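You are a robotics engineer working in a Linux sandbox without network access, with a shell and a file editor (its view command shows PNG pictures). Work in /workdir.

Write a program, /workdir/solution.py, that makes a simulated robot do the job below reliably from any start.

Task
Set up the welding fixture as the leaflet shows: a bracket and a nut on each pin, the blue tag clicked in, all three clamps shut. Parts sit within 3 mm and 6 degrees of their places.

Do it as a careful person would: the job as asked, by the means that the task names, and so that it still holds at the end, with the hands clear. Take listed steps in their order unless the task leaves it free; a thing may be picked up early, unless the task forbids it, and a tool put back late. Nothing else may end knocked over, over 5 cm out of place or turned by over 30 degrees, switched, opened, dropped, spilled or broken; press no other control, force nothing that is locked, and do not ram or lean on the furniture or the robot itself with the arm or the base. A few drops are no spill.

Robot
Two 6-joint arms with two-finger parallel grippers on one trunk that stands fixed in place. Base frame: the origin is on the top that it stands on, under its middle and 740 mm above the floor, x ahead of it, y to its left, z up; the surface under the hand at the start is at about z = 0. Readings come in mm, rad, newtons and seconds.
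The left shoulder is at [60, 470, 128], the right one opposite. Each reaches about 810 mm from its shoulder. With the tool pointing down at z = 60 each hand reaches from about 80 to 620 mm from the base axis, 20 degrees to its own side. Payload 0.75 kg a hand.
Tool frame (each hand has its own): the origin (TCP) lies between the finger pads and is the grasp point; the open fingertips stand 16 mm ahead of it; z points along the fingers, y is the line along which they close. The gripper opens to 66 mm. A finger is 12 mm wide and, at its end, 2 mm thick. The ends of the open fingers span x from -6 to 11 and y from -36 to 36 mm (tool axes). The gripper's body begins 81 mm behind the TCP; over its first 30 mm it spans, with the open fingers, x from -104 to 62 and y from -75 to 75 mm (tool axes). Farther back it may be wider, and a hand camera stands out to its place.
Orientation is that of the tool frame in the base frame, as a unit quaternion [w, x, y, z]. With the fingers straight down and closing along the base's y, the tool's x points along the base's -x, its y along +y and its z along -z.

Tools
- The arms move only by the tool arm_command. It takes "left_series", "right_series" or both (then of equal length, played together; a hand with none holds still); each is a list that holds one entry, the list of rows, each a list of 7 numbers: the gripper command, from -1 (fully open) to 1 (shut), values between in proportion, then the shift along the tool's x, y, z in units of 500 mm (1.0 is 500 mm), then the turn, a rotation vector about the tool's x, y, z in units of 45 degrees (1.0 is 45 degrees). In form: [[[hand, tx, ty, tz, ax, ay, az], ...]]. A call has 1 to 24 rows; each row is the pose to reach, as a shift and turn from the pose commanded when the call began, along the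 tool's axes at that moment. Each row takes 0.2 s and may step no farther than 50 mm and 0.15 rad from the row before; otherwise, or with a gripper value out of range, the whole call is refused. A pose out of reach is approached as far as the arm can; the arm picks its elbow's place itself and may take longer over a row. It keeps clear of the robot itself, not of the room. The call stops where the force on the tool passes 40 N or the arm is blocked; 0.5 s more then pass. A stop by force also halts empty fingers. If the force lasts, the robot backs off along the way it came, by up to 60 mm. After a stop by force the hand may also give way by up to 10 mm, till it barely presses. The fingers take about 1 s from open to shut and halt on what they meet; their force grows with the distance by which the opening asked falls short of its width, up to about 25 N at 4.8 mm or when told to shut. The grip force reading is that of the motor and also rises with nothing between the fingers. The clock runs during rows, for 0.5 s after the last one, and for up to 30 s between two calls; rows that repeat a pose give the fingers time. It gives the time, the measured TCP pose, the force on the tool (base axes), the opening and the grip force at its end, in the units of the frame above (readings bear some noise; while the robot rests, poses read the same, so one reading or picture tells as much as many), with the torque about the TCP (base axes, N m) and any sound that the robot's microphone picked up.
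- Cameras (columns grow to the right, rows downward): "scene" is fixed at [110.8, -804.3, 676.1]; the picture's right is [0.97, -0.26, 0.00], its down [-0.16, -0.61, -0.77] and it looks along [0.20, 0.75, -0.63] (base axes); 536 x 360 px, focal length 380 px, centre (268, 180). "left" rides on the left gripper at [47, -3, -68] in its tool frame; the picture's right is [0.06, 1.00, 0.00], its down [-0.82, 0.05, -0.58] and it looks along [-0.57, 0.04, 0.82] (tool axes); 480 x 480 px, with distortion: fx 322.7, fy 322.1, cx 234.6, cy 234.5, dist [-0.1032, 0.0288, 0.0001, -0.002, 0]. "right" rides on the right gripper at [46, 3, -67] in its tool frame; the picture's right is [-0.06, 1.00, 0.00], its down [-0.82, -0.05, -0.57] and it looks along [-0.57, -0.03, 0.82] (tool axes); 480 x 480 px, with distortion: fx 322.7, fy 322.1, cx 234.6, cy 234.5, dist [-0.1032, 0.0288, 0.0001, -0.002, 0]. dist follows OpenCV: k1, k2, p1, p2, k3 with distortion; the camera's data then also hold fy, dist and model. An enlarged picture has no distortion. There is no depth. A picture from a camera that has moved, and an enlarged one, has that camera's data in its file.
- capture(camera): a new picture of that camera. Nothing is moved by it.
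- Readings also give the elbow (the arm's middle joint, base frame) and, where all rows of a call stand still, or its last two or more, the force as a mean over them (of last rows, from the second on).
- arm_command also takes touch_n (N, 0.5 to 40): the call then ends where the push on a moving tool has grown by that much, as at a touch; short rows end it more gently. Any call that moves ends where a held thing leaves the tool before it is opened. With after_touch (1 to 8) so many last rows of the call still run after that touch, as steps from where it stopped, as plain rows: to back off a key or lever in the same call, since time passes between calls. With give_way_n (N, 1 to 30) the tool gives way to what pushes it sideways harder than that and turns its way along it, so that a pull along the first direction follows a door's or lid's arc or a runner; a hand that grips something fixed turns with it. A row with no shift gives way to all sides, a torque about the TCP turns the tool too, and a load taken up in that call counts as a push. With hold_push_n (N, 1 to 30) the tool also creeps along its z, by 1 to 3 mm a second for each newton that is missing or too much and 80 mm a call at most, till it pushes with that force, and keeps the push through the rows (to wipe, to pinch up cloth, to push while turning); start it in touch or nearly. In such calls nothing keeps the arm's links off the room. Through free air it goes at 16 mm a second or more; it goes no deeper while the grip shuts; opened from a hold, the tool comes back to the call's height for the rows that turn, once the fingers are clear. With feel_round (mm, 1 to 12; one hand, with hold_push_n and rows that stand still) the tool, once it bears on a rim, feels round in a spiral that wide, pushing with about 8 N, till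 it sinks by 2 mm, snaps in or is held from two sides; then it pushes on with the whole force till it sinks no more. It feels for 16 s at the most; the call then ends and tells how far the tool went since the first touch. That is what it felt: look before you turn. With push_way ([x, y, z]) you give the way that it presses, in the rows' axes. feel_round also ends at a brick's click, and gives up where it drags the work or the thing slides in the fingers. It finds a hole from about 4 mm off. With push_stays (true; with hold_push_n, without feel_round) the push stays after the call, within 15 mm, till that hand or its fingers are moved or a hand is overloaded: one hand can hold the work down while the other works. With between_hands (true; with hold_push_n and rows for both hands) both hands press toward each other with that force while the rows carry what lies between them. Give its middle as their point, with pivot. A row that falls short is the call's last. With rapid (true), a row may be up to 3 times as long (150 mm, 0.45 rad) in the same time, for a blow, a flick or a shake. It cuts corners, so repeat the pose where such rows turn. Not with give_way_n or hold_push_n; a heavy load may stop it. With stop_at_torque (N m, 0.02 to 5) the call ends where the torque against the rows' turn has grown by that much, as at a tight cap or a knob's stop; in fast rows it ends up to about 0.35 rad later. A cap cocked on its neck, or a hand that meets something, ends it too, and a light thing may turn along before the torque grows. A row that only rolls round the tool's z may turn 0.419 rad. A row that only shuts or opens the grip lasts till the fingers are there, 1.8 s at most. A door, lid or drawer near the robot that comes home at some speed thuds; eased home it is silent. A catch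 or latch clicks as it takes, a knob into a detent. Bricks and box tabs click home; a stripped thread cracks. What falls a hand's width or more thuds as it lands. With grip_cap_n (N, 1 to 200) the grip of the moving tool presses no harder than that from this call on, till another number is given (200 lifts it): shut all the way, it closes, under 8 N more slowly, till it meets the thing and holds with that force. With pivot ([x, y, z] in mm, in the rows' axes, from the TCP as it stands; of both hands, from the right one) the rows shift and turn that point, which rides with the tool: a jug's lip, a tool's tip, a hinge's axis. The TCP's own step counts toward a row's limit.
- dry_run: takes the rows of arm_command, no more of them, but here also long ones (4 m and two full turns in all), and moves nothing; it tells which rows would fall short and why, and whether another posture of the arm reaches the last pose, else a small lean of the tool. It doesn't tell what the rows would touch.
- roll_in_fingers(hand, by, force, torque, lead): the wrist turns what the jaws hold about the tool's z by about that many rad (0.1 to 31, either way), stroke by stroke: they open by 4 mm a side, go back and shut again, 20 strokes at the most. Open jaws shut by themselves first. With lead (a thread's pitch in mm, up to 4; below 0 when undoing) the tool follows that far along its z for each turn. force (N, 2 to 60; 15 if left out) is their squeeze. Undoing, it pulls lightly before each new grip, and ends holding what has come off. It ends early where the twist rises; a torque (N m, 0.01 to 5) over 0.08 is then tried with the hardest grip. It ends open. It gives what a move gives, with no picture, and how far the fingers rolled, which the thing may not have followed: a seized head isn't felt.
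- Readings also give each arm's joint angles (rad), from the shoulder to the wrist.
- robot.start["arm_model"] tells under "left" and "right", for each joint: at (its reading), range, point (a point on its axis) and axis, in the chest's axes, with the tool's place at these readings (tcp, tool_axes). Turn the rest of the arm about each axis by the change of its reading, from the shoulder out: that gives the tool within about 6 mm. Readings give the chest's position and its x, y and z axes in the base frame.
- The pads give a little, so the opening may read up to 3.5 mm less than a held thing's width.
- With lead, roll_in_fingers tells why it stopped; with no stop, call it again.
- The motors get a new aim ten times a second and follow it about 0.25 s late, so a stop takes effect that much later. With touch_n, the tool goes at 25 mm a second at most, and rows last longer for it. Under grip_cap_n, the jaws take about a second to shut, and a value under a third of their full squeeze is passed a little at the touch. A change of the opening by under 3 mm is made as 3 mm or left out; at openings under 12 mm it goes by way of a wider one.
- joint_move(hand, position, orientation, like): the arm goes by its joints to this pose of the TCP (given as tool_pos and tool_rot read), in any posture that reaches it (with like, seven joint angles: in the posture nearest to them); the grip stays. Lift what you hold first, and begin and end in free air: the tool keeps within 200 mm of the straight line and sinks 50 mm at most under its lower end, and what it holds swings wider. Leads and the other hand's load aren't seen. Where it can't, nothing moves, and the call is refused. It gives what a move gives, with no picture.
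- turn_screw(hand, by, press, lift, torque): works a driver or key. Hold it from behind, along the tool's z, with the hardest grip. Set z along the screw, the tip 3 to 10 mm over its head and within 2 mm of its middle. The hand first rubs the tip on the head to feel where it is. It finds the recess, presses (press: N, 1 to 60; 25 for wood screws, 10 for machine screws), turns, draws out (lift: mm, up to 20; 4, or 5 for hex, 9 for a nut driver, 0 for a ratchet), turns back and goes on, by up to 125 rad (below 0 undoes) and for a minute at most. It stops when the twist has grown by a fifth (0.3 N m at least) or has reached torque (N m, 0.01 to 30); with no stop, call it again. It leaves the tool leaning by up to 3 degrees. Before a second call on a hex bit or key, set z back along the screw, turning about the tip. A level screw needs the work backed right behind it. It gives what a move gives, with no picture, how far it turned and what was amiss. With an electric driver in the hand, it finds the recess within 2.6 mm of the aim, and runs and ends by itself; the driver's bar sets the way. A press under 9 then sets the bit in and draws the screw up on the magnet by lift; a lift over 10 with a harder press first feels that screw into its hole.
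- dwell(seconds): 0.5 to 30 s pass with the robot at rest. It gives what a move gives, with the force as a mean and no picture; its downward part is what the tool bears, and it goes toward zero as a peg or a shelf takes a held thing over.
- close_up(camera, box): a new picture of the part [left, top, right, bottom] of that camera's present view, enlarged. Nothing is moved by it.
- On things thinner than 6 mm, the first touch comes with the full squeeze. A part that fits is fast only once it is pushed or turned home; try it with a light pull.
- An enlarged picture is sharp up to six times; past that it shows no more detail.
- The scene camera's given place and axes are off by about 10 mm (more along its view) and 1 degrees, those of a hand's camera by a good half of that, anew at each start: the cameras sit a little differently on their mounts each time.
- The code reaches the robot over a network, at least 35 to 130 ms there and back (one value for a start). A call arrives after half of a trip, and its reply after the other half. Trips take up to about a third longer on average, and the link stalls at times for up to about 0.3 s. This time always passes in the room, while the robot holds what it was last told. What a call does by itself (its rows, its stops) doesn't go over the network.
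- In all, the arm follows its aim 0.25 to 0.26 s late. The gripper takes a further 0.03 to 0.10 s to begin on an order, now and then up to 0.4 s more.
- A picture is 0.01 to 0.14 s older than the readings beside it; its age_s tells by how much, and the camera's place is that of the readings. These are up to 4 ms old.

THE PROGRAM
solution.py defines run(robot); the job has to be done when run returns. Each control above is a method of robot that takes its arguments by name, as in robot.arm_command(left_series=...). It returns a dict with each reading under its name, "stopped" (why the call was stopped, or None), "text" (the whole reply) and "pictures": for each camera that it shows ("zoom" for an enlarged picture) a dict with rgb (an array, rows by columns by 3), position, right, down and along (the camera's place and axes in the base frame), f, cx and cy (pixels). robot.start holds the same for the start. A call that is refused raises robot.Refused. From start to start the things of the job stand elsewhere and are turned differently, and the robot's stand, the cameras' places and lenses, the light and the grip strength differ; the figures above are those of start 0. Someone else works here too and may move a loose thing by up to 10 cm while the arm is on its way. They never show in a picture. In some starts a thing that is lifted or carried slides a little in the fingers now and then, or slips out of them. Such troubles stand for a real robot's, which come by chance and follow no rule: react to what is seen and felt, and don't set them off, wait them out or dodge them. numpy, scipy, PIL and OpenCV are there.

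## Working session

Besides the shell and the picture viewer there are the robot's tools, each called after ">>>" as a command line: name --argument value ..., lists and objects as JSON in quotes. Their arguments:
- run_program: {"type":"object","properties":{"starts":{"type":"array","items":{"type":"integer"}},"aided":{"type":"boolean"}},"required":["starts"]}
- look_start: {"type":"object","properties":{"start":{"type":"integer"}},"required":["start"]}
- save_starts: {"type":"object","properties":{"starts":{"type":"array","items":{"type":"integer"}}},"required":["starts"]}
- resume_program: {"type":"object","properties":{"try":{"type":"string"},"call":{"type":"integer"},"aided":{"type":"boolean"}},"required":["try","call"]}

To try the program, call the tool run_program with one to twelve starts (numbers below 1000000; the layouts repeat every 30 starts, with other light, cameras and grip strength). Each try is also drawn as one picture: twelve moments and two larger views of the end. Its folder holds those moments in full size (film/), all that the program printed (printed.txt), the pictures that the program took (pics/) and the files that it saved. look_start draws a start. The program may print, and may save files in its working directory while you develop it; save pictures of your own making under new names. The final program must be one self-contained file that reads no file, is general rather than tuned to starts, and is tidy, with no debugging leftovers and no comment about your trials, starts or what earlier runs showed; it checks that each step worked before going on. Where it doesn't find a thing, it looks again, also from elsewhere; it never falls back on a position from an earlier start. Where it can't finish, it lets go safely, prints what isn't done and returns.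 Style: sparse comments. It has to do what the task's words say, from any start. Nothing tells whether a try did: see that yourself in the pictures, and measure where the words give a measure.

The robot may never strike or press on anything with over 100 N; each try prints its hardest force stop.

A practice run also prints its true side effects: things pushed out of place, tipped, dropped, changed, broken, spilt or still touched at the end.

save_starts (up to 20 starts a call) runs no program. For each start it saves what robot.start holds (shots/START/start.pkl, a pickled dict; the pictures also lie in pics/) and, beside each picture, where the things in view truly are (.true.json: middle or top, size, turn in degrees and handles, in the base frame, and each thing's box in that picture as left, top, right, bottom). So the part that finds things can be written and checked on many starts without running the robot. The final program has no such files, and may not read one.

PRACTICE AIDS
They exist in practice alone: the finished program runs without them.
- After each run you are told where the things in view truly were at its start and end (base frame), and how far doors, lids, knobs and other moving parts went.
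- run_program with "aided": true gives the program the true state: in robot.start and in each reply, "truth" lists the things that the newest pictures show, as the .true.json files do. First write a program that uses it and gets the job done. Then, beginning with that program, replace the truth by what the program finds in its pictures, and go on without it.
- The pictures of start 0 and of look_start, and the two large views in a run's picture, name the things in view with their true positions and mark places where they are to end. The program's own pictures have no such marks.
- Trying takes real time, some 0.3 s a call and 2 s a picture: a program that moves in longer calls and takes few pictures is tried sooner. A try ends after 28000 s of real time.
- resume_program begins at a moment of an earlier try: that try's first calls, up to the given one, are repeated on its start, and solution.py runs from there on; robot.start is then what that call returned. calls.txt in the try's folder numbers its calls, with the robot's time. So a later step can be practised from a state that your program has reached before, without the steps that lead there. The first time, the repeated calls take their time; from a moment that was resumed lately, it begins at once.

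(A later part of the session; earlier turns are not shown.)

```bash
cd /workdir; wc -l src/*.py; cat src/a_geometry.py src/b_shapes.py
```

```text
  131 src/a_geometry.py
  279 src/b_shapes.py
  306 src/c_vision.py
  207 src/d_arm.py
  194 src/e_cell.py
  117 src/f_search.py
  118 src/g_plan.py
  508 src/h_job.py
 1860 total
"""Sets up the welding fixture: tag, electrodes, pins, rest blocks, brackets, nuts, clamps.

Lengths are in mm, angles in rad, poses are 4 x 4 matrices. The working frame lies on the
table under the plate's middle pocket, with x toward the clamps and z up.
"""
import collections
import copy
import functools
import itertools
import math
import re

import cv2
import numpy as np
from scipy.spatial import ConvexHull
from scipy.spatial.transform import Rotation


class Failed(Exception):
    """A step did not work."""


# ---------------------------------------------------------------- poses

def shift(x=0.0, y=0.0, z=0.0):
    return np.array([[1, 0, 0, x], [0, 1, 0, y], [0, 0, 1, z], [0, 0, 0, 1.0]])


def rx(a):
    c, s = math.cos(a), math.sin(a)
    return np.array([[1, 0, 0, 0], [0, c, -s, 0], [0, s, c, 0], [0, 0, 0, 1]])


def ry(a):
    c, s = math.cos(a), math.sin(a)
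    return np.array([[c, 0, s, 0], [0, 1, 0, 0], [-s, 0, c, 0], [0, 0, 0, 1]])


def rz(a):
    c, s = math.cos(a), math.sin(a)
    return np.array([[c, -s, 0, 0], [s, c, 0, 0], [0, 0, 1, 0], [0, 0, 0, 1]])


def inv(pose):
    out = np.eye(4)
    out[:3, :3] = pose[:3, :3].T
    out[:3, 3] = -out[:3, :3] @ pose[:3, 3]
    return out


def rotation(pose):
    return shift(*-pose[:3, 3]) @ pose


def from_vector(v):
    out = shift(*v[:3])
    out[:3, :3] = cv2.Rodrigues(np.array(v[3:], float))[0]
    return out


def to_vector(pose):
    return np.r_[pose[:3, 3], Rotation.from_matrix(pose[:3, :3]).as_rotvec()]


def apply(pose, points):
    return np.asarray(points) @ pose[:3, :3].T + pose[:3, 3]


def norm(v):
    return np.linalg.norm(v, axis=-1)


def apart(a, b):
    return norm(a[:2, 3] - b[:2, 3])


def heading(pose):
    return math.atan2(pose[1, 0], pose[0, 0])


def pointing_down(yaw=0.0, pitch=0.0, roll=0.0):
    """Tool axes; a positive pitch swings the fingers toward the heading yaw."""
    return rz(yaw) @ ry(-pitch) @ rx(roll) @ np.diag([-1.0, 1, -1, 1])


# ---------------------------------------------------------------- arm kinematics, from the shoulder

ELBOW, FOREARM, HAND = np.array([59.55, 0, 300]), 300.0, 199.7
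UPPER_ARM, ELBOW_BEND = norm(ELBOW), math.atan2(ELBOW[0], ELBOW[2])
LOWEST = np.array([-2.9, -1.7, 0.50, -2.9, 0.30, -2.95])
HIGHEST = np.array([2.9, 1.18, 3.02, 2.9, 2.14, 2.95])
MASSES = ((0, 0.79, (20.7, 0, 226)), (1, 0.73, (187, 0, 0)), (2, 0.115, (47, 0, 10)), (3, 0.84, (108, 0, 18)))


def links(q):
    upper = rz(q[0]) @ ry(q[1])
    fore = upper @ shift(*ELBOW) @ ry(q[2] - math.pi / 2)
    wrist = fore @ rx(q[3]) @ shift(FOREARM) @ ry(q[4])
    return upper, fore, wrist, wrist @ rx(q[5])


def forward(q):
    return links(q)[3] @ shift(HAND) @ ry(math.pi / 2)


def inverse(pose):
    wrist = pose[:3, 3] - HAND * pose[:3, 2]
    out = math.hypot(wrist[0], wrist[1])
    span = math.hypot(out, wrist[2])
    if not 20 < span < UPPER_ARM + FOREARM:
        return None
    at_shoulder = math.acos((UPPER_ARM ** 2 + span ** 2 - FOREARM ** 2) / (2 * UPPER_ARM * span))
    at_elbow = math.acos((UPPER_ARM ** 2 + FOREARM ** 2 - span ** 2) / (2 * UPPER_ARM * FOREARM))
    q = [math.atan2(wrist[1], wrist[0]), math.atan2(out, wrist[2]) - at_shoulder - ELBOW_BEND,
         math.pi - at_elbow + ELBOW_BEND]
    w = (rz(q[0]) @ ry(q[1] + q[2] - math.pi / 2)).T @ pose @ ry(-math.pi / 2)
    return np.array(q + [math.atan2(w[1, 0], -w[2, 0]), math.acos(np.clip(w[0, 0], -1, 1)),
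                         math.atan2(w[0, 1], w[0, 2])])


def weight_torques(q):
    """Torque of the arm's own weight (N m) at the shoulder and the elbow."""
    frames = links(q)
    outward = np.array([math.cos(q[0]), math.sin(q[0]), 0])
    torques = np.zeros(6)
    for link, mass, centre in MASSES:
        for joint in (1, 2)[:link + 1]:
            torques[joint] += 0.00981 * mass * (apply(frames[link], centre) - frames[joint - 1][:3, 3]) @ outward
    return torques


# ---------------------------------------------------------------- shapes

ROOMY = 20.0


def box(x0, x1, y0, y1, z0, z1):
    return list(itertools.product((x0, x1), (y0, y1), (z0, z1)))


def ring(radius, z, x=0.0, y=0.0, sides=48):
    a = np.linspace(0, 2 * math.pi, sides + 1)
    return np.c_[x + radius * np.cos(a), y + radius * np.sin(a), np.full(sides + 1, z)]


def drum(radius, z0, z1, top_radius=None, sides=16):
    return np.r_[ring(radius, z0, sides=sides), ring(top_radius or radius, z1, sides=sides)]


def puck(radius, height):
    return np.r_[drum(radius, 1, height - 1), drum(radius - 1, 0, height)]


def frame(x0, x1, y0, y1, z):
    return [(x0, y0, z), (x1, y0, z), (x1, y1, z), (x0, y1, z), (x0, y0, z)]


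def sample_line(line, step):
    line = np.array(line, float)
    along = np.r_[0, np.cumsum(norm(np.diff(line, axis=0)))]
    count = max(1, round(along[-1] / step))
    at = (np.arange(count) + 0.5) * along[-1] / count
    i = np.searchsorted(along, at) - 1
    tangents = (line[i + 1] - line[i]) / (along[i + 1] - along[i])[:, None]
    return line[i] + tangents * (at - along[i])[:, None], tangents


class Shape:
    """Convex pieces, and the edges that a camera sees of them.

    rims are edges of recesses, seen well only from across; barrels (r0, z0, r1, z1) add outlines.
    """

    def __init__(self, pieces, lines=(), rims=(), barrels=(), step=2.0, slack=0.25):
        self.pieces = [np.array(piece, float) for piece in pieces]
        self.hulls = [ConvexHull(piece) for piece in self.pieces]
        planes = [np.unique(hull.equations.round(4) + 0.0, axis=0) for hull in self.hulls]
        self.planes = np.concatenate(planes)
        self.starts = np.cumsum([0] + [len(p) for p in planes[:-1]])
        corners = np.concatenate(self.pieces)
        self.low, self.high = corners.min(0), corners.max(0)
        self.centre, self.radius = (self.low + self.high) / 2, norm(self.high - self.low) / 2
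        self.box = np.array(list(itertools.product(*zip(self.low, self.high))))
        self.barrels, self.step, self.slack = barrels, step, slack
        self.lines = [sample_line(line, step) for line in lines]
        self.rims = [sample_line(rim, step / 2) for rim in rims]

    def cloud(self, step):
        """Points on the surface, closer together along its sharp edges."""
        faces, creases = [], []
        for hull in self.hulls:
            for corners, normal, neighbours in zip(hull.points[hull.simplices], hull.equations[:, :3], hull.neighbors):
                n = math.ceil(2 * norm(corners - np.roll(corners, 1, 0)).max() / step)
                mix = np.array([(i, j, n - i - j) for i in range(n + 1) for j in range(n + 1 - i)])
                sharp = ((mix == 0) & (hull.equations[neighbours, :3] @ normal < 0.8)).any(1)
                faces.append(mix @ corners / n)
                creases.append(faces[-1][sharp])
        corners = np.concatenate([hull.points[hull.vertices] for hull in self.hulls])
        return np.r_[thin_out(corners, step / 4), thin_out(np.concatenate(creases), step / 2), thin_out(np.concatenate(faces), step)]

    def edges(self, eye):
        parts = list(self.lines)
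        for points, tangents in self.rims:
            sight = eye - points
            across = (np.cross([0, 0, 1], tangents) * sight).sum(1) > 0.08 * norm(sight)
            parts.append((points[across], tangents[across]))
        for r0, z0, r1, z1 in self.barrels:
            grazing = (r0 + (r1 - r0) * (eye[2] - z0) / (z1 - z0)) / norm(eye[:2])
            for side in (-1, 1) if abs(grazing) < 0.7 else ():
                turn = rz(math.atan2(eye[1], eye[0]) + side * math.acos(grazing))
                parts.append(sample_line(apply(turn, [(r0, 0, z0), (r1, 0, z1)]), self.step))
        return [np.concatenate(column) for column in zip(*parts)]


def thin_out(points, step):
    return points[np.unique(np.round(points / step), axis=0, return_index=True)[1]]


class Thing:
    """A shape at a pose; depth is how far it has to rise to come free, stock are the parts that stand in it."""

    def __init__(self, shape, pose, kind=None):
        self.shape, self.pose, self.kind = shape, pose, kind
        self.depth, self.stock = 0.0, []

    def move(self, pose):
        for part in self.stock:
            part.pose = pose @ inv(self.pose) @ part.pose
        self.pose = pose

    @property
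    def corners(self):
        return apply(self.pose, np.concatenate(self.shape.pieces))

    def gap(self, points, needed=0.0):
        """Least room that the points have beyond what they need, never overstated and ROOMY at most."""
        shape, local = self.shape, apply(inv(self.pose), points)
        needed = np.broadcast_to(needed, len(local))
        near = np.maximum(shape.low - local, local - shape.high).max(1) < needed + ROOMY
        if not near.any():
            return ROOMY
        over = local[near] @ shape.planes[:, :3].T + shape.planes[:, 3]
        return min(ROOMY, (np.maximum.reduceat(over, shape.starts, axis=1).min(1) - needed[near]).min())

    def hides(self, points, eye, grown=0.0):
        """Whether the line of sight to each point passes through this thing."""
        shape, back = self.shape, inv(self.pose)
        local, eye = apply(back, points), apply(back, eye)
        sight = local - eye
        nearest = np.clip(sight @ (shape.centre - eye) / (sight ** 2).sum(1), 0, 1)
        near = norm(eye + sight * nearest[:, None] - shape.centre) < shape.radius + 2 * abs(grown)
        out = np.zeros(len(local), bool)
        if near.any():
            a = local[near] @ shape.planes[:, :3].T + shape.planes[:, 3] - grown
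            b = shape.planes[:, :3] @ eye + shape.planes[:, 3] - grown
            cross = a / np.where(a == b, 1, a - b)
            enter = np.maximum.reduceat(np.where(a > 0, np.where(b > 0, 2, cross), 0), shape.starts, axis=1)
            leave = np.minimum.reduceat(np.where((a <= 0) & (b > 0), cross, 1), shape.starts, axis=1)
            out[near] = (enter < leave).any(1)
        return out


def gaps(things, points, needed=0.0):
    """The gap of each thing; only points that are low enough, and things near those, are looked at."""
    needed = np.broadcast_to(needed, len(points))
    order = np.argsort(points[:, 2] - needed)
    points, needed = points[order], needed[order]
    low = np.minimum.accumulate(points - needed[:, None]) - ROOMY
    high = np.maximum.accumulate(points + needed[:, None]) + ROOMY
    poses = np.reshape([thing.pose for thing in things], (-1, 4, 4))
    boxes = np.reshape([thing.shape.box for thing in things], (-1, 8, 3))
    boxes = boxes @ poses[:, :3, :3].transpose(0, 2, 1) + poses[:, None, :3, 3]
    counts = np.searchsorted(points[:, 2] - needed - ROOMY, boxes[:, :, 2].max(1))
    near = (counts > 0) & ((low[counts - 1] < boxes.max(1)) & (high[counts - 1] > boxes.min(1))).all(1)
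    return np.array([thing.gap(points[:count], needed[:count]) if close else ROOMY
                     for thing, count, close in zip(things, counts, near)])


def bracket_shape():
    # Along each wall: x, y of its outer face and its height; the hole is the origin.
    walls = (((-94.5, 23, 23), (-89, 25.5, 27), (-84.5, 28.5, 26.5), (-65.5, 29, 27), (-58, 26, 24), (-54.5, 28.5, 18.5),
              (-33, 28.5, 18.5), (-26, 26, 17.5), (-15.5, 32.5, 27.5), (-11, 33, 33), (0.5, 33, 33.5), (15, 33, 21.5),
              (23, 27.5, 22), (33, 24.5, 20.5), (40, 25, 22.5), (45.5, 30.5, 24.5), (61, 29.5, 24.5), (68, 29, 15.5)),
             ((-95, -20, 21.5), (-92, -24.5, 26.5), (-83, -27.5, 26), (-63, -27, 26.5), (-54.5, -26, 22),
              (-48.5, -22.5, 18), (-40.5, -19, 18.5), (-30.5, -20, 18.5), (-22.5, -22.5, 19), (-14, -31.5, 27),
              (1, -33, 27), (19.5, -32.5, 26.5), (25.5, -31, 26), (36.5, -12.5, 7.5), (68, 7, 4)))
    pieces, lines = [], [[(-97.5, -16.5, 2), (-97.5, 19, 2)], [(69, 9, 2), (68, 27.5, 2)]]
    for wall, inward in zip(walls, (-2, 2)):
        lines.append(np.array(wall) + (0, inward / 2, 0))
        for ends in zip(wall, wall[1:]):
            pieces.append([(x, y + dy, z) for x, y, top in ends for dy in (0, inward) for z in (0, top)])
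    for cuts in ((-97, -88, -62, -40), (-40, -28), (-28, -15, 14, 28), (28, 36), (36, 45, 68)):
        pieces.append([(x, np.interp(x, *np.array(wall).T[:2]), z) for x in cuts for wall in walls for z in (0, 2)])
    return Shape(pieces, lines + [ring(4.8, 2)] * 3, slack=0.6)


def block_shape():
    ear = ((31, 29.5), (31, 35.5), (34.5, 42), (39.5, 42), (39.5, 0))
    pieces, lines = [box(-39.5, 39.5, -12, 12, 0, 29.5)], [frame(-39.5, 39.5, -12, 12, 0)]
    for side in (-1, 1):
        pieces.append([(side * x, y, z) for x, z in ear for y in (-12, 12)])
        lines += [[(side * x, -12, z), (side * x, 12, z)] for x, z in ear[:4]]
        lines += [[(0, y, 29.5)] + [(side * x, y, z) for x, z in ear] for y in (-12, 12)]
    return Shape(pieces, lines, slack=0.35)


def finger_shape(side):
    sections = ((16, -2.3, 8, 2), (0, -7, 12.5, 9), (-45, -25, 26, 25), (-72, -20, 24, 25))
    rings = [box(x0, x1, 0, side * thick, z, z) for z, x0, x1, thick in sections]
    return Shape([a + b for a, b in zip(rings, rings[1:])])


STATIONS = (-100.0, 0.0, 100.0)
TOP, TAG_PLACE, SLOT_X = 18.0, (-62.0, -50.0), 74.6
PIVOT_X, PIVOT_Z = 132.0, 66.0
HOLDER_TOP, HOLDER_ROW = 20.0, (-60, 0, 60)

PLATE = Shape([box(-85, 155, -160, 160, 0, TOP)], [frame(-85, 155, -160, 160, TOP)],
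              [ring(12.8, TOP, *TAG_PLACE)] + [ring(15.8, TOP, 0, y) for y in STATIONS]
              + [frame(SLOT_X - 12.6, SLOT_X + 12.6, y - 40.2, y + 40.2, TOP) for y in STATIONS], step=6)
CLAMP_FOOT = Shape([box(-17, 17, -22, 22, TOP, TOP + 3), box(-12, 12, -11, 11, TOP, 74)])
# About the pivot, as it stands when open: arm, pad, bolt and stem, and the handle.
LEVER_ARM = Shape([box(-5, 5, -5, 5, 0, 67), apply(shift(z=58) @ ry(math.pi / 2), drum(7, -24.5, -15.5)),
                   box(-16, 11, -3, 3, 55, 61), box(0, 25, -4, 4, -4, 4)])
HANDLE = Shape([box(25, 77, -9, 9, -6.5, 6.5)])
LEVER = Shape(LEVER_ARM.pieces + HANDLE.pieces, [frame(26, 76, -8.5, 8.5, z) for z in (-6, 6)], slack=0.8)
LEAFLET = Shape([[(x, y, z) for x, z in ((0, 0), (193, 0), (193, 265)) for y in (-210, 210)]],
                [[(0, -210, 2), (191, -210, 265), (191, 210, 265), (0, 210, 2), (0, -210, 2)]], step=8)
MAST = Shape([drum(50, 0, 120), drum(28, 120, 900)])
MAST_ZONE = Shape([drum(50, 0, 900), box(-400, 0, -50, 50, 0, 900)])
WALLS = Shape([box(-400, 800, 660, 700, 0, 900)]), Shape([box(780, 820, -900, 700, 0, 900)])
CLUTTER = Shape([box(-900, 900, -900, 900, 0, 36)])
ARM_FOOT = Shape([drum(108, 0, 30), drum(72, 30, 160)])
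ARM_ZONE = Shape([drum(108, 0, 170), drum(108, 170, 215, 70)])
HOLDER = Shape([box(-34, 34, -85, 85, 0, HOLDER_TOP)],
               [frame(-34, 34, -85, 85, HOLDER_TOP), frame(-34, 34, -85, 85, 0)], step=4)
TAG = Shape([puck(12, 25)], [ring(12, 1.2), ring(12, 23.8)], barrels=[(12, 1.2, 12, 23.8)], step=1.5)
ELECTRODE = Shape([puck(15, 30)], [ring(15, 1), ring(15, 29)] + [ring(r, z) for r in (7.4, 14) for z in (0, 30)],
                  barrels=[(15, 1, 15, 29)], step=1.5)
PIN = Shape([drum(6, 0, 29), drum(4.4, 29, 47), drum(4.4, 47, 53, 2)], [ring(6, 0.7), ring(6, 29), ring(2, 53)],
            [ring(4.4, 47)], [(6, 1, 6, 29), (4.4, 29, 4.4, 47), (4.4, 47, 2, 53)], step=1)
NUT = Shape([drum(9.8, 0, 8, sides=6)], [ring(9.8, 8, sides=6), ring(5.4, 8), ring(9.8, 0, sides=6)], step=1)
BLOCK = block_shape()
BRACKET = bracket_shape()


class Grasp:
    """The tool's pose on a part, the part's width between the fingers, and whether they hold it squarely."""

    def __init__(self, pose, width, cost=0.0, firm=True):
        self.pose, self.width, self.cost, self.firm = pose, width, cost, firm


def grasps(holds, width, lean, rolls=(0,), yaws=(0,)):
    """Grasps that close along y; a hold is x, y, and the heights of the fingertips and of the part's top there."""
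    found = []
    for (x, y, low, top), pitch, roll, yaw in itertools.product(holds, LEANS, rolls, yaws):
        if abs(pitch) <= lean:
            depth = (top - low) / 2
            middle = shift(x, y, low + depth * math.cos(pitch) + 5 * abs(math.sin(pitch)))
            pose = middle @ pointing_down(yaw, pitch, roll) @ shift(-3, 0, depth - 16)
            found.append(Grasp(pose, width + 12 * abs(roll), abs(x - holds[0][0]) / 100 + abs(roll), not roll and width > 5))
    return found


class Kind:
    """A sort of part: its look, the turn after which it repeats (0 if round), and its grasps.

    The awkward grasps serve only to fetch it from a tight place. tumbles are the turns that lay it
    on another side; a reversible part is the same upside down.
    """

    def __init__(self, name, shape, colour, period, plain=(), awkward=(), tumbles=(), reversible=False):
        self.name, self.shape, self.colour, self.period = name, shape, colour, period
        self.grasps, self.awkward = plain, awkward
        self.width = (shape.high - shape.low)[:2].min()
        self.play = 0.06 if name == "bracket" else 0.01
        self.cloud = shape.cloud(12)
        self.rests = [shift(z=-apply(turn, self.cloud)[:, 2].min()) @ turn for turn in (np.eye(4), *tumbles)]
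        self.flips = [np.eye(4), shift(z=shape.high[2]) @ rx(math.pi)][:1 + reversible]


ON_END, ON_SIDE = ry(math.pi / 2), rx(math.pi / 2)
LEANS = (0, 0.15, -0.15, 0.3, -0.3, 0.42, -0.42, 0.5, -0.5, 0.62, -0.62, 0.8, -0.8)
ROLLS = (0, 0.15, -0.15, 0.3, -0.3, 0.45, -0.45)
BLOCK_HOLDS = [(x, 0, 14, 29.5) for x in (0, -6, 6, -12, 12)]
BRACKET_HOLDS = [(-30, 2, 5, 18), (-34, 2, 8, 18), (-40, 2, 8, 18), (-50, 2, 8, 18)]
BRACKET_WALLS = [(-3, 32, 12, 33), (4, -32, 10, 27), (-42, 27.5, 7, 18.5), (-72, -26, 10, 26), (-74, 28, 10, 26)]
KINDS = {kind.name: kind for kind in (
    Kind("tag", TAG, "blue", 0, grasps([(0, 0, 13.5, 25)], 24, 0.8), grasps([(0, 0, 13.5, 25)], 24, 0.8, ROLLS),
         [ON_END], True),
    Kind("electrode", ELECTRODE, "copper", 0, grasps([(0, 0, 14, 30)], 30, 0.8), grasps([(0, 0, 14, 30)], 30, 0.8, ROLLS),
         [ON_END], True),
    Kind("pin", PIN, "any", 0, grasps([(0, 0, 32, 46)], 8.8, 0.8), grasps([(0, 0, 36, 39)], 8.8, 0.8), [ON_END]),
    Kind("block", BLOCK, "white", math.pi, grasps(BLOCK_HOLDS, 24, 0.8), grasps(BLOCK_HOLDS, 24, 0.5, ROLLS)),
    Kind("bracket", BRACKET, "any", 2 * math.pi, grasps(BRACKET_HOLDS, 57, 0.42, yaws=(0, math.pi)),
         grasps(BRACKET_WALLS, 4, 0.5, yaws=(0, math.pi))),
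    Kind("nut", NUT, "any", math.pi / 3, grasps([(0, 0, 1.8, 8)], 17, 0.45)),
    Kind("holder", HOLDER, "any", math.pi),
    Kind("button", TAG, "blue", 0, grasps([(0, 0, 26, 26)], 0, 0.45)),
    Kind("handle", HANDLE, "red", 2 * math.pi))}

FINGERS = {side: finger_shape(side) for side in (-1, 1)}
FINGER_CLOUDS = {side: finger.cloud(11) for side, finger in FINGERS.items()}
HOUSING = [(x, y, z) for x, z in ((-110, -117), (-68, -133), (-60, -108), (-98, -91)) for y in (-23, 23)]
BACK_PLATE = box(-19, 19, -75, 75, -98, -90) + box(-31, 31, -24, 24, -98, -90)
BODY_CLOUD = Shape([box(-18, 18, -75, 75, -90, -72), BACK_PLATE, box(-38, 14, -23, 23, -130, -83),
                    drum(38, -215, -130), box(-66, -38, -14, 14, -128, -106), HOUSING,
                    box(18, 58, -9, 9, -90, -69)]).cloud(16)
```

```bash
cd /workdir; cat src/h_job.py
```

```text
# ---------------------------------------------------------------- the job

class Place:
    """Where a part belongs, how deep it goes in there, and the rim or the other place's part that centres it."""

    def __init__(self, name, pose, depth, on=None, rim=None):
        self.kind, self.nominal, self.depth, self.on = KINDS[name], pose, depth, on
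        self.rim = rim and Shape([np.r_[rim, np.array(rim) - UP]], [rim], step=1)
        self.part = None

    @property
    def pose(self):
        pose = self.nominal.copy()
        if self.on and self.on.part:
            pose[:2, 3] = self.on.part.pose[:2, 3]
        return pose


class Lost(Failed):
    def __init__(self, part):
        super().__init__(f"the {part.kind.name} is not where it was")
        self.part = part


class Load:
    """A part in the fingers, and its seat in the tool's frame."""

    def __init__(self, part, grasp, seat):
        self.part, self.width, self.firm, self.seat = part, grasp.width, grasp.firm, seat

    @property
    def grasp(self):
        return Grasp(inv(self.seat), self.width, 0.0, self.firm)


def fixture_places():
    tag = Place("tag", shift(*TAG_PLACE, TOP - 9), 9, rim=ring(12.8, 9).tolist())
    electrodes = [Place("electrode", shift(0, y, TOP - 10), 10, rim=ring(15.8, 10).tolist()) for y in STATIONS]
    pins = [Place("pin", under.nominal, 30, under) for under in electrodes]
    blocks = [Place("block", shift(SLOT_X, y, TOP - 10) @ rz(math.pi / 2), 10, rim=frame(-40.2, 40.2, -12.6, 12.6, 10))
              for y in STATIONS]
    brackets = [Place("bracket", pin.nominal @ shift(z=30) @ rz(math.pi), 23, pin) for pin in pins]
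    nuts = [Place("nut", pin.nominal @ shift(z=33), 20, pin) for pin in pins]
    return [tag] + electrodes + pins + blocks + brackets + nuts


class Job(Bench):
    def __init__(self, robot):
        super().__init__(robot)
        self.places = fixture_places()
        self.surveyed, self.errand = False, None
        self.clicked, self.presses = False, 0

    def spare(self, name):
        return [part for part in self.parts(name) if all(place.part is not part for place in self.places)]

    def stopovers(self, part):
        """Places where a part can wait for another hand or grasp."""
        kind, found = part.kind, []
        if kind.name == "pin":
            return [place for place in self.places if place.kind is kind and not place.part]
        centre = shift(*-kind.shape.centre[:2])
        turns = [0] if kind.shape.radius < 30 else [math.pi / 2, -math.pi / 2][:2 if kind.name == "bracket" else 1]
        spots = [(-52, y, TOP) for y in range(-125, 126, 25)] + [(-135, y, 0) for y in range(-150, 151, 50)]
        for spot, turn in itertools.product(spots, turns):
            pose = shift(*spot) @ rz(turn) @ centre
            points = apply(pose, kind.cloud)
            if (all(thing.gap(points) > (4 if thing in self.loose and spot[2] else 12)
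                    for thing in self.things(part, self.plate))
                    and (abs(points[:, 1]).max() < 175 and norm(points[:, :2] - TAG_PLACE).min() > 12 if spot[2]
                         else self.plate.gap(points) > 12)):
                found.append(Place(kind.name, pose, 0))
        return found

    def site(self, part, at, spare, thorough=False):
        return Site(self.things(part), at.pose, at.depth, spare, part.kind, thorough)

    def relays(self, part, end):
        """For each stopover from which the part can go on to the end: the cost of that, the place and its site."""
        found = []
        for stop in self.stopovers(part):
            cost, onward = best_transfer(self.arms, part.kind.grasps, [end, self.site(part, stop, 10)])
            if onward:
                found.append((cost + RELAY_COST, stop, self.site(part, stop, 6)))
        return sorted(found, key=lambda entry: entry[0])

    def plan(self, part, place):
        """Berths of the part's next move toward its place, and the place where that move ends."""
        end, kind = self.site(part, place, 6), part.kind
        relays = functools.cache(lambda: self.relays(part, end))
        for choice, spare in ((kind.grasps, 10), (kind.grasps, 5), (kind.awkward, 9), (kind.awkward, 4)):
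            awkward = choice is kind.awkward
            start, goal = self.site(part, part, spare, awkward), place
            cost, berths = (math.inf, None) if awkward else best_transfer(self.arms, choice, [start, end])
            if cost > RELAY_COST + 0.3 and best_transfer(self.arms, choice, [start])[1]:
                for onward, stop, site in relays():
                    first, found = best_transfer(self.arms, choice, [start, site], cost - onward)
                    if found:
                        cost, berths, goal = first + onward, found, stop
            if berths:
                return *berths, goal, cost
        raise Failed(f"no hand can bring the {kind.name} to its place")

    def approach(self, berth):
        arm = berth.arm
        self.travel(arm, arm.solve(berth.tool(berth.length), slack=0.12))
        arm.berth = berth

    def sight(self, arm, part, reach):
        """Measures where a resting part is, from close by or else from elsewhere; returns the view that showed it."""
        for side in (None, math.pi / 2, -math.pi / 2):
            if side is None:
                view = arm.look(part.corners, reach + 5)
            else:
                self.back_out(arm)
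                view, reach = self.view_of(apply(part.pose, part.shape.centre) + (0, 0, 25), 190, side, [part]), max(reach, 5)
            if view:
                others = self.things(part)
                fit = view.locate(part, others, reach)
                self.trace("take", view, part, fit)
                if fit.share > 0.5 and fit.share + view.filled(part.kind, fit.pose, others) > 1.2:
                    part.move(fit.pose)
                    return view
                if part.pose[2, 3] < 5 and not part.stock:
                    break
        raise Lost(part)

    def back_out(self, arm):
        if arm.berth:
            arm.berth.leave()

    def take(self, part, berth):
        arm, kind = berth.arm, part.kind
        arm.opening = berth.opening
        part.pose = berth.pose
        self.approach(berth)
        holder = next((holder for holder in self.parts("holder") if part in holder.stock), None)
        above = min(kind.shape.high[2] - apply(berth.grasp.pose, (3, 0, 16))[2] + 6, 25)
        for thing, reach in ((holder, 10), (part, 3 if holder else 10), (part, 3))[not holder:]:
            self.sight(arm, thing, reach)
            berth.pose = part.pose
            if not arm.berth:
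                self.approach(berth)
            if thing is part:
                arm.learn(0.7)
            if thing is part and berth.reached[2] > above + 6:
                arm.slide(berth.tool(max(above, berth.rise)), berth.tool(above))
        if not arm.land(berth.tool(min(7, above)), berth.tool(), 1.3):
            raise Failed(f"the fingers did not get round the {kind.name}")
        off = to_vector(inv(arm.tool) @ berth.tool())
        arm.grip(0)
        print("  grip", kind.name, off * (1, 1, 1, 57, 57, 57), arm.width)
        if not berth.grasp.width - (4.5 if berth.grasp.firm else 10) < arm.width < berth.grasp.width + 4:
            raise Failed(f"the {kind.name} is not in the fingers")
        arm.load = Load(part, berth.grasp, from_vector(off * (1, 0, 1, 0, 1, 0)) @ inv(berth.grasp.pose))
        if holder:
            holder.stock.remove(part)
        berth.leave()

    def see_load(self, arm, guide=None):
        """Measures how the part sits in the fingers, and where the part is that it goes into."""
        load, others = arm.load, self.things()
        part, kind = load.part, load.part.kind
        part.pose = arm.tool @ load.seat
        view = arm.look(np.r_[part.corners, guide.corners] if guide else part.corners, 6)
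        askew, pad = math.atan(load.seat[2, 1] / load.seat[1, 1]), np.array([3, 0, 9])
        seats = [load.seat, shift(*pad) @ rx(-askew) @ shift(*-pad) @ load.seat][:1 if load.firm else 2]
        best = Fit(part.pose)
        for (reach, turn), seat in itertools.product(((2, 0), (6, 0.15), (14, 0.4)), seats):
            if best.share < 0.8:
                axes = shift(*apply(inv(seat), pad)) @ rotation(inv(seat)) @ ON_SIDE
                spread = (reach, reach, 1.5, 0.01 if load.firm else 0.1, kind.play, 0.04 + turn)
                fit = view.measure(kind.shape, view.tool @ seat, others, spread, reach, turn, axes)
                best = fit if fit.share > best.share + 0.04 else best
        self.trace("load", view, part, best)
        if best.share < 0.5:
            raise Failed(f"the {kind.name} is not seen in the fingers")
        part.pose, load.seat = best.pose, inv(view.tool) @ best.pose
        if guide:
            fit = view.measure(guide.shape, guide.pose, self.things(guide) + [part], (2, 2, 0.1, 1e-4, 1e-4, 1e-4), 2.5)
            self.trace("under", view, guide, fit)
            if fit.count > 22 and fit.share > 0.65:
                guide.pose = fit.pose

    def put(self, berth, place):
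        """Brings the held part over the place, finds the way in, sets it down and lets go."""
        arm, part, depth = berth.arm, berth.arm.load.part, place.depth
        guide = Thing(place.rim, place.pose) if place.rim else place.on and place.on.part
        site = Site(self.things(part), berth.pose, depth, 6, part.kind)
        self.approach(berth)
        self.see_load(arm, guide)
        planned, berth.grasp = berth.tool(berth.length), arm.load.grasp
        if site.clear(berth, -2) == math.inf:
            raise Failed(f"the {part.kind.name} has slid too far in the fingers")
        if norm(to_vector(inv(planned) @ berth.tool(berth.length))[3:]) > 0.12:
            self.approach(berth)
        arm.learn(0.7)
        for turn in range(4):
            if guide:
                berth.pose = shift(*(guide.pose - berth.pose)[:2, 3]) @ berth.pose
            arm.slide(berth.tool(depth + 7))
            if depth:
                self.see_load(arm, guide)
                berth.grasp = arm.load.grasp
                if site.clear(copy.copy(berth), -2) == math.inf:
                    raise Failed(f"the {part.kind.name} has slid too far in the fingers")
            if guide:
                berth.pose = shift(*(guide.pose - berth.pose)[:2, 3]) @ berth.pose
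            print("  over", berth.reached)
            if norm(arm.tool[:3, 3] - arm.tool_at(arm.aim)[:3, 3]) < 5:
                arm.learn(0.5)
            self.trace("over", berth)
            if self.enter(berth, depth, 0.6 + 0.4 * turn) if depth else self.lower(berth, depth, (0, 0)):
                break
        else:
            raise Failed(f"the {part.kind.name} does not go in")
        part.pose, part.depth, arm.load = berth.pose, depth, None
        arm.grip(berth.opening)
        berth.leave()
        arm.grip(berth.opening + 14)
        view = self.sight(arm, part, 3 if depth else 8)
        print("  proud", view.proud(Thing(part.shape, berth.pose), self.things(part)))
        if depth and (apart(part.pose, berth.pose) > 2.5 or view.proud(Thing(part.shape, berth.pose), self.things(part)) > 6):
            raise Failed(f"the {part.kind.name} is not in its place")
        if guide:
            part.pose[:2, 3] = guide.pose[:2, 3]

    def lower(self, berth, depth, aside):
        """Sets down a part that has found its way in, rubbing it along if an end hangs; tells whether it got down."""
        along = 5 * berth.pose[:2, 0] * bool(depth)
        for goals, within in (([(-3, aside)], 1.5), ([(-6, aside + along), (-6, aside - along), (-8, aside)], 2.5)):
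            berth.arm.slide(*(berth.tool(*goal) for goal in goals), step=3.5)
            print("  down", berth.reached, berth.arm.force)
            if berth.reached[2] < within:
                return True
        return False

    def enter(self, berth, depth, spread):
        """Taps round the opening, each time where it most likely is; tells whether the part went in and down."""
        arm, holes = berth.arm, self.chance.normal(size=(300, 2)) * spread
        odds, aim, trim = np.ones(len(holes)), np.zeros(2), np.zeros(2)

        def sinks(by):
            arm.slide(berth.tool(depth - by, aim + trim), step=3.5)
            if berth.reached[2] > depth + 1.5 or depth - by / 2 < berth.reached[2] < depth - 1.5:
                arm.slide(berth.tool(depth - by - 4, aim + trim), step=3.5)
            print("  press", by, aim + trim, berth.reached - (0, 0, depth), arm.force)
            trim[:] += 0.5 * (aim - berth.reached[:2])
            return berth.reached[2] < depth - by * 0.6

        for attempt in range(4):
            if attempt:
                arm.slide(berth.tool(depth + 7, aim + trim), hold=1)
            if sinks(5) and (depth < 15 or sinks(12)) and self.lower(berth, depth, aim + trim):
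                return True
            odds *= np.where(norm(holes - berth.reached[:2]) < 0.6, 0.2, 1)
            aim = holes[((norm(holes[:, None] - holes) < 0.9) @ odds).argmax()]
        return False

    def click_in(self, tag):
        """Presses on the tag's top with the shut fingertips until it snaps."""
        button = KINDS["button"]
        site = Site(self.things(tag), tag.pose, 1, 0, button)
        _, berths = best_transfer(self.arms, button.grasps, [site])
        if not berths:
            raise Failed("no hand can press the tag")
        berth, arm = berths[0], berths[0].arm
        self.presses += 1
        arm.heard.clear()
        self.approach(berth)
        arm.grip(0)
        arm.learn()
        arm.slide(berth.tool(6))
        arm.learn()
        for push in range(4, 50, 3):
            stop = arm.follow(arm.line([berth.tool(-push)], 3))
            print("  press", push, arm.tool[:3, 3] - berth.tool()[:3, 3], arm.force, arm.heard)
            if stop or arm.heard or arm.force[2] > 34:
                break
        self.clicked = bool(arm.heard)
        berth.leave()

    def carry_on(self, arm, place):
        """Berth and place for a part that is still held after some trouble."""
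        load, end = arm.load, self.site(arm.load.part, place, 6)
        self.see_load(arm)
        goals = [(0.0, place, end)] if load.firm and self.setbacks < 2 else []
        for _, goal, site in itertools.chain(goals, *(self.relays(load.part, end) for _ in [0])):
            berth = site.berth(arm, load.grasp)
            if berth:
                return berth, goal
        raise Failed(f"there is no place to set the {load.part.kind.name} down")

    def fill(self, kind):
        """Moves a part of the kind to an empty place, or to a stopover on the way there."""
        empty = [place for place in self.places if place.kind is kind and not place.part]
        holding = next((arm for arm in self.arms if arm.load), None)
        if self.errand is None or self.errand[0] not in self.loose:
            pairs = zip(sorted(self.spare(kind.name), key=lambda part: part.pose[1, 3]), empty)
            self.errand = max(pairs, key=lambda pair: apart(pair[0].pose, pair[1].pose))
        part, place = self.errand
        if holding:
            put, goal = self.carry_on(holding, place)
        else:
            pick, put, goal, cost = self.plan(part, place)
            print("move", kind.name, pick.arm.side, goal is place, round(cost, 2), round(math.degrees(math.acos(-pick.grasp.pose[2, 2]))))
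            self.take(part, pick)
        put.arm.heard.clear()
        self.put(put, goal)
        self.setbacks = 0
        if goal is place:
            place.part, self.errand = part, None
            self.clicked |= kind.name == "tag" and any("snap" in sound for sound in put.arm.heard)

    def plan_swing(self, lever, start):
        """The arm, its pose for each angle of the lever, and the berths before and after."""
        pivot, others, options = shift(*lever.pose[:3, 3]), self.things(lever), []
        angles = np.linspace(start, math.pi / 2 + 0.15, 8)
        for arm, radius, roll, first, last, yaw in itertools.product(
                self.arms, (62, 52), ROLLS, (0, 0.2, -0.2, 0.35), (0, 0.2, 0.4), (0, math.pi)):
            def grasp(angle, radius=radius, roll=roll, first=first, last=last, yaw=yaw):
                pitch = np.interp(angle, (0, math.pi / 2), (first, last))
                return Grasp(shift(radius) @ rx(roll) @ ry(angle - pitch) @ pointing_down(yaw) @ shift(-3, 0, -5),
                             18 + 10 * abs(roll))

            path = [arm.solve(pivot @ ry(-angle) @ grasp(angle).pose) for angle in angles]
            if all(q is not None for q in path) and abs(np.diff(path, axis=0)).max() < 0.6:
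                cost = 3 * roll ** 2 + first ** 2 + last ** 2 + max(map(reach_cost, path)) + (62 - radius) / 100
                options.append((cost, arm, grasp, path))
        best = (math.inf,)
        for cost, arm, grasp, path in sorted(options, key=lambda option: option[0]):
            if cost < best[0]:
                room = min(arm.gaps(q, grasp(angle).width, others + [Thing(LEVER_ARM, pivot @ ry(-angle))]).min()
                           for q, angle in zip(path, angles))
                berths = [Site(others + [Thing(LEVER, pivot @ ry(-angle))], pivot @ ry(-angle), 0, 12).berth(arm, grasp(angle))
                          for angle in (start, math.pi / 2) if room > 1]
                if berths and all(berths):
                    cost += max(0, 1 - room / 8) ** 2 + sum(berth.cost for berth in berths) / 4
                    best = min(best, (cost, grasp, *berths), key=lambda option: option[0])
        if len(best) == 1:
            raise Failed("no hand reaches a clamp")
        return best[1:]

    def lever_angle(self, lever, view):
        """The angle at which the view shows the lever's red handle, if it shows it."""
        pivot, others = shift(*lever.pose[:3, 3]), self.things(lever)
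        angles = np.radians(np.arange(-10, 101, 2))
        shares = np.array([view.filled(KINDS["handle"], pivot @ ry(-angle), others) for angle in angles])
        print("  lever", np.degrees(angles[shares > shares.max() - 0.05].mean()), shares.max())
        return angles[shares > shares.max() - 0.05].mean() if shares.max() > 0.6 else None

    def see_lever(self, lever):
        pivot = shift(*lever.pose[:3, 3])
        for side in (math.pi / 2, -math.pi / 2, None):
            view = self.view_of(apply(pivot, (20, 0, 50)), 220, side, [lever])
            angle = view and self.lever_angle(lever, view)
            if angle is not None:
                self.trace("lever", view, lever, Fit(pivot @ ry(-angle)))
                lever.pose = pivot @ ry(-(math.pi / 2 if angle > 1.48 else angle if angle > 0.08 else 0))
                return
        raise Failed("a clamp's handle is not seen")

    def shut(self, lever):
        """Takes the clamp's handle, swings it upright and pushes on until it clicks."""
        pivot, start = shift(*lever.pose[:3, 3]), math.atan2(lever.pose[2, 0], lever.pose[0, 0])
        grasp, before, after = self.plan_swing(lever, start)
        arm = before.arm
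        print("shut", arm.side, before.grasp.pose[:3, 2], before.cost, after.cost)
        arm.opening = before.opening
        self.approach(before)
        arm.learn(0.7)
        arm.slide(before.tool(max(20, before.rise)))
        arm.learn(0.7)
        if not arm.land(before.tool(7), before.tool(), 2):
            raise Failed("the fingers did not get round a clamp's handle")
        arm.grip(0)
        print("  grip", arm.width)
        if not 13 < arm.width < 25:
            raise Failed("a clamp's handle is not in the fingers")
        arm.heard.clear()
        self.trace("over", before)
        angles = np.linspace(start, math.pi / 2, 19)[1:]
        for part in np.array_split(angles, 9):
            stop = arm.follow(arm.line([pivot @ ry(-angle) @ grasp(angle).pose for angle in part], 8))
            at = apply(inv(pivot) @ arm.tool, (3, 0, 5))
            print("  swing", np.degrees(part[-1]), np.degrees(math.atan2(at[2], at[0])), norm(at), at[1], arm.force, arm.width, arm.heard, stop)
            if stop or arm.heard and part[-1] > 1.2:
                break
        for push in range(3, 30, 3):
            if stop or arm.heard or arm.force[0] > 30:
                break
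            stop = arm.follow(arm.line([shift(-push) @ after.tool()], 3))
            at = apply(inv(pivot) @ arm.tool, (3, 0, 5))
            print("  push", push, np.degrees(math.atan2(at[2], at[0])), norm(at), at[1], arm.force, arm.width, arm.heard, stop)
        angle = math.atan2(*apply(inv(pivot) @ arm.tool, (3, 0, 5))[[2, 0]])
        if angle < 1.3:
            after = Berth(arm, pivot @ ry(-angle), grasp(angle), 12, 0, -arm.tool[:3, 2])
            after.length = 30
        arm.berth, lever.pose = after, after.pose @ ry(0.1)
        arm.follow(arm.line([after.tool()], 4))
        arm.grip(after.opening)
        after.leave()
        self.see_lever(lever)

    def set_down(self, arm):
        """Lowers whatever the fingers hold onto a free spot until it touches, and lets go."""
        if not arm.load:
            return
        part = arm.load.part
        part.pose, things = arm.tool @ arm.load.seat, self.things()
        spots = [np.array([x, y, 0]) for x in range(-200, 241, 40) for y in range(-400, 401, 40)]
        for spot in sorted(spots, key=lambda spot: norm(spot - part.pose[:3, 3])):
            if gaps(things, ring(part.shape.radius, 10, *spot[:2], 12), 10).min() > 5 < gaps(things, spot[None], 10).min():
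                goals = [shift(*spot[:2], z) @ pointing_down(yaw) for yaw in [heading(arm.root) + math.pi / 2 * arm.sign] for z in (90, 17)]
                path = [arm.solve(goal) for goal in goals]
                if all(q is not None and arm.gaps(q, WIDEST, things)[1:].min() > 10 for q in path):
                    self.travel(arm, path[0])
                    arm.follow(arm.line(goals[1:], 4), touch_n=12)
                    part.pose, arm.load = arm.tool @ arm.load.seat, None
                    arm.grip(arm.width + 12)
                    arm.slide(goals[0])
                    self.forget(part)
                    return

    def free_hand(self, arm):
        """Notes whether the load is gone, lets go of anything else and draws back."""
        arm.settle()
        if arm.load and arm.width < max(1, arm.load.width - 10):
            part, arm.load.part.pose, arm.load = arm.load.part, arm.tool @ arm.load.seat, None
            self.forget(part)
        if arm.berth and not arm.load:
            arm.grip(max(arm.berth.opening, arm.width + 6))
        self.back_out(arm)

    def recover(self, trouble):
        """Gets the hand free after a step has failed, and takes note of what has gone astray."""
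        self.setbacks += 1
        if isinstance(trouble, Lost):
            self.forget(trouble.part)
        if self.active:
            self.free_hand(self.active)
            if self.setbacks > 3:
                self.set_down(self.active)

    def undone(self):
        """What is left to do, in the leaflet's order."""
        steps = [(f"{place.kind.name} into its place", functools.partial(self.fill, place.kind))
                 for place in self.places if not place.part]
        tag = self.places[0].part
        if tag and tag.kind.name == "tag" and not self.clicked and self.presses < 3:
            steps.insert(0, ("tag clicked in", functools.partial(self.click_in, tag)))
        return steps + [("clamp shut", functools.partial(self.shut, lever))
                        for lever in self.levers if lever.pose[2, 0] < 0.999]

    def next_step(self):
        if not self.surveyed:
            self.find_fixture()
            views = self.survey()
            self.surveyed, self.setbacks = True, 0
            self.trace("step")
            self.search(views=views)
        elif self.missing():
            self.search(self.last_seen)
        elif self.slots:
            self.stock(self.parts("holder")[0])
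        else:
            self.undone()[0][1]()

    def work(self):
        trouble = None
        for _ in range(150):
            try:
                if trouble:
                    self.recover(trouble)
                trouble = None
                self.trace("step")
                if not self.undone():
                    return
                self.next_step()
            except Failed as error:
                print("trouble:", error)
                trouble = error
                if self.setbacks > 7:
                    raise

    def withdraw(self):
        """Sets down what is still held and takes the hand out of the way."""
        arm = self.active
        for step in (self.free_hand, self.set_down, self.park) if arm else ():
            try:
                step(arm)
            except (Failed, arm.robot.Refused) as error:
                print("trouble:", error)

    def trace(self, *args):
        pass


def run(robot):
    cv2.setNumThreads(1)
    job = Job(robot)
    try:
        job.work()
    except (Failed, robot.Refused) as error:
        print("Giving up:", error)
    job.withdraw()
    left = collections.Counter(what for what, _ in job.undone())
    print("Not done: " + ", ".join(f"{count} x {what}" for what, count in left.items()) if left else "The fixture is set up.")
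```

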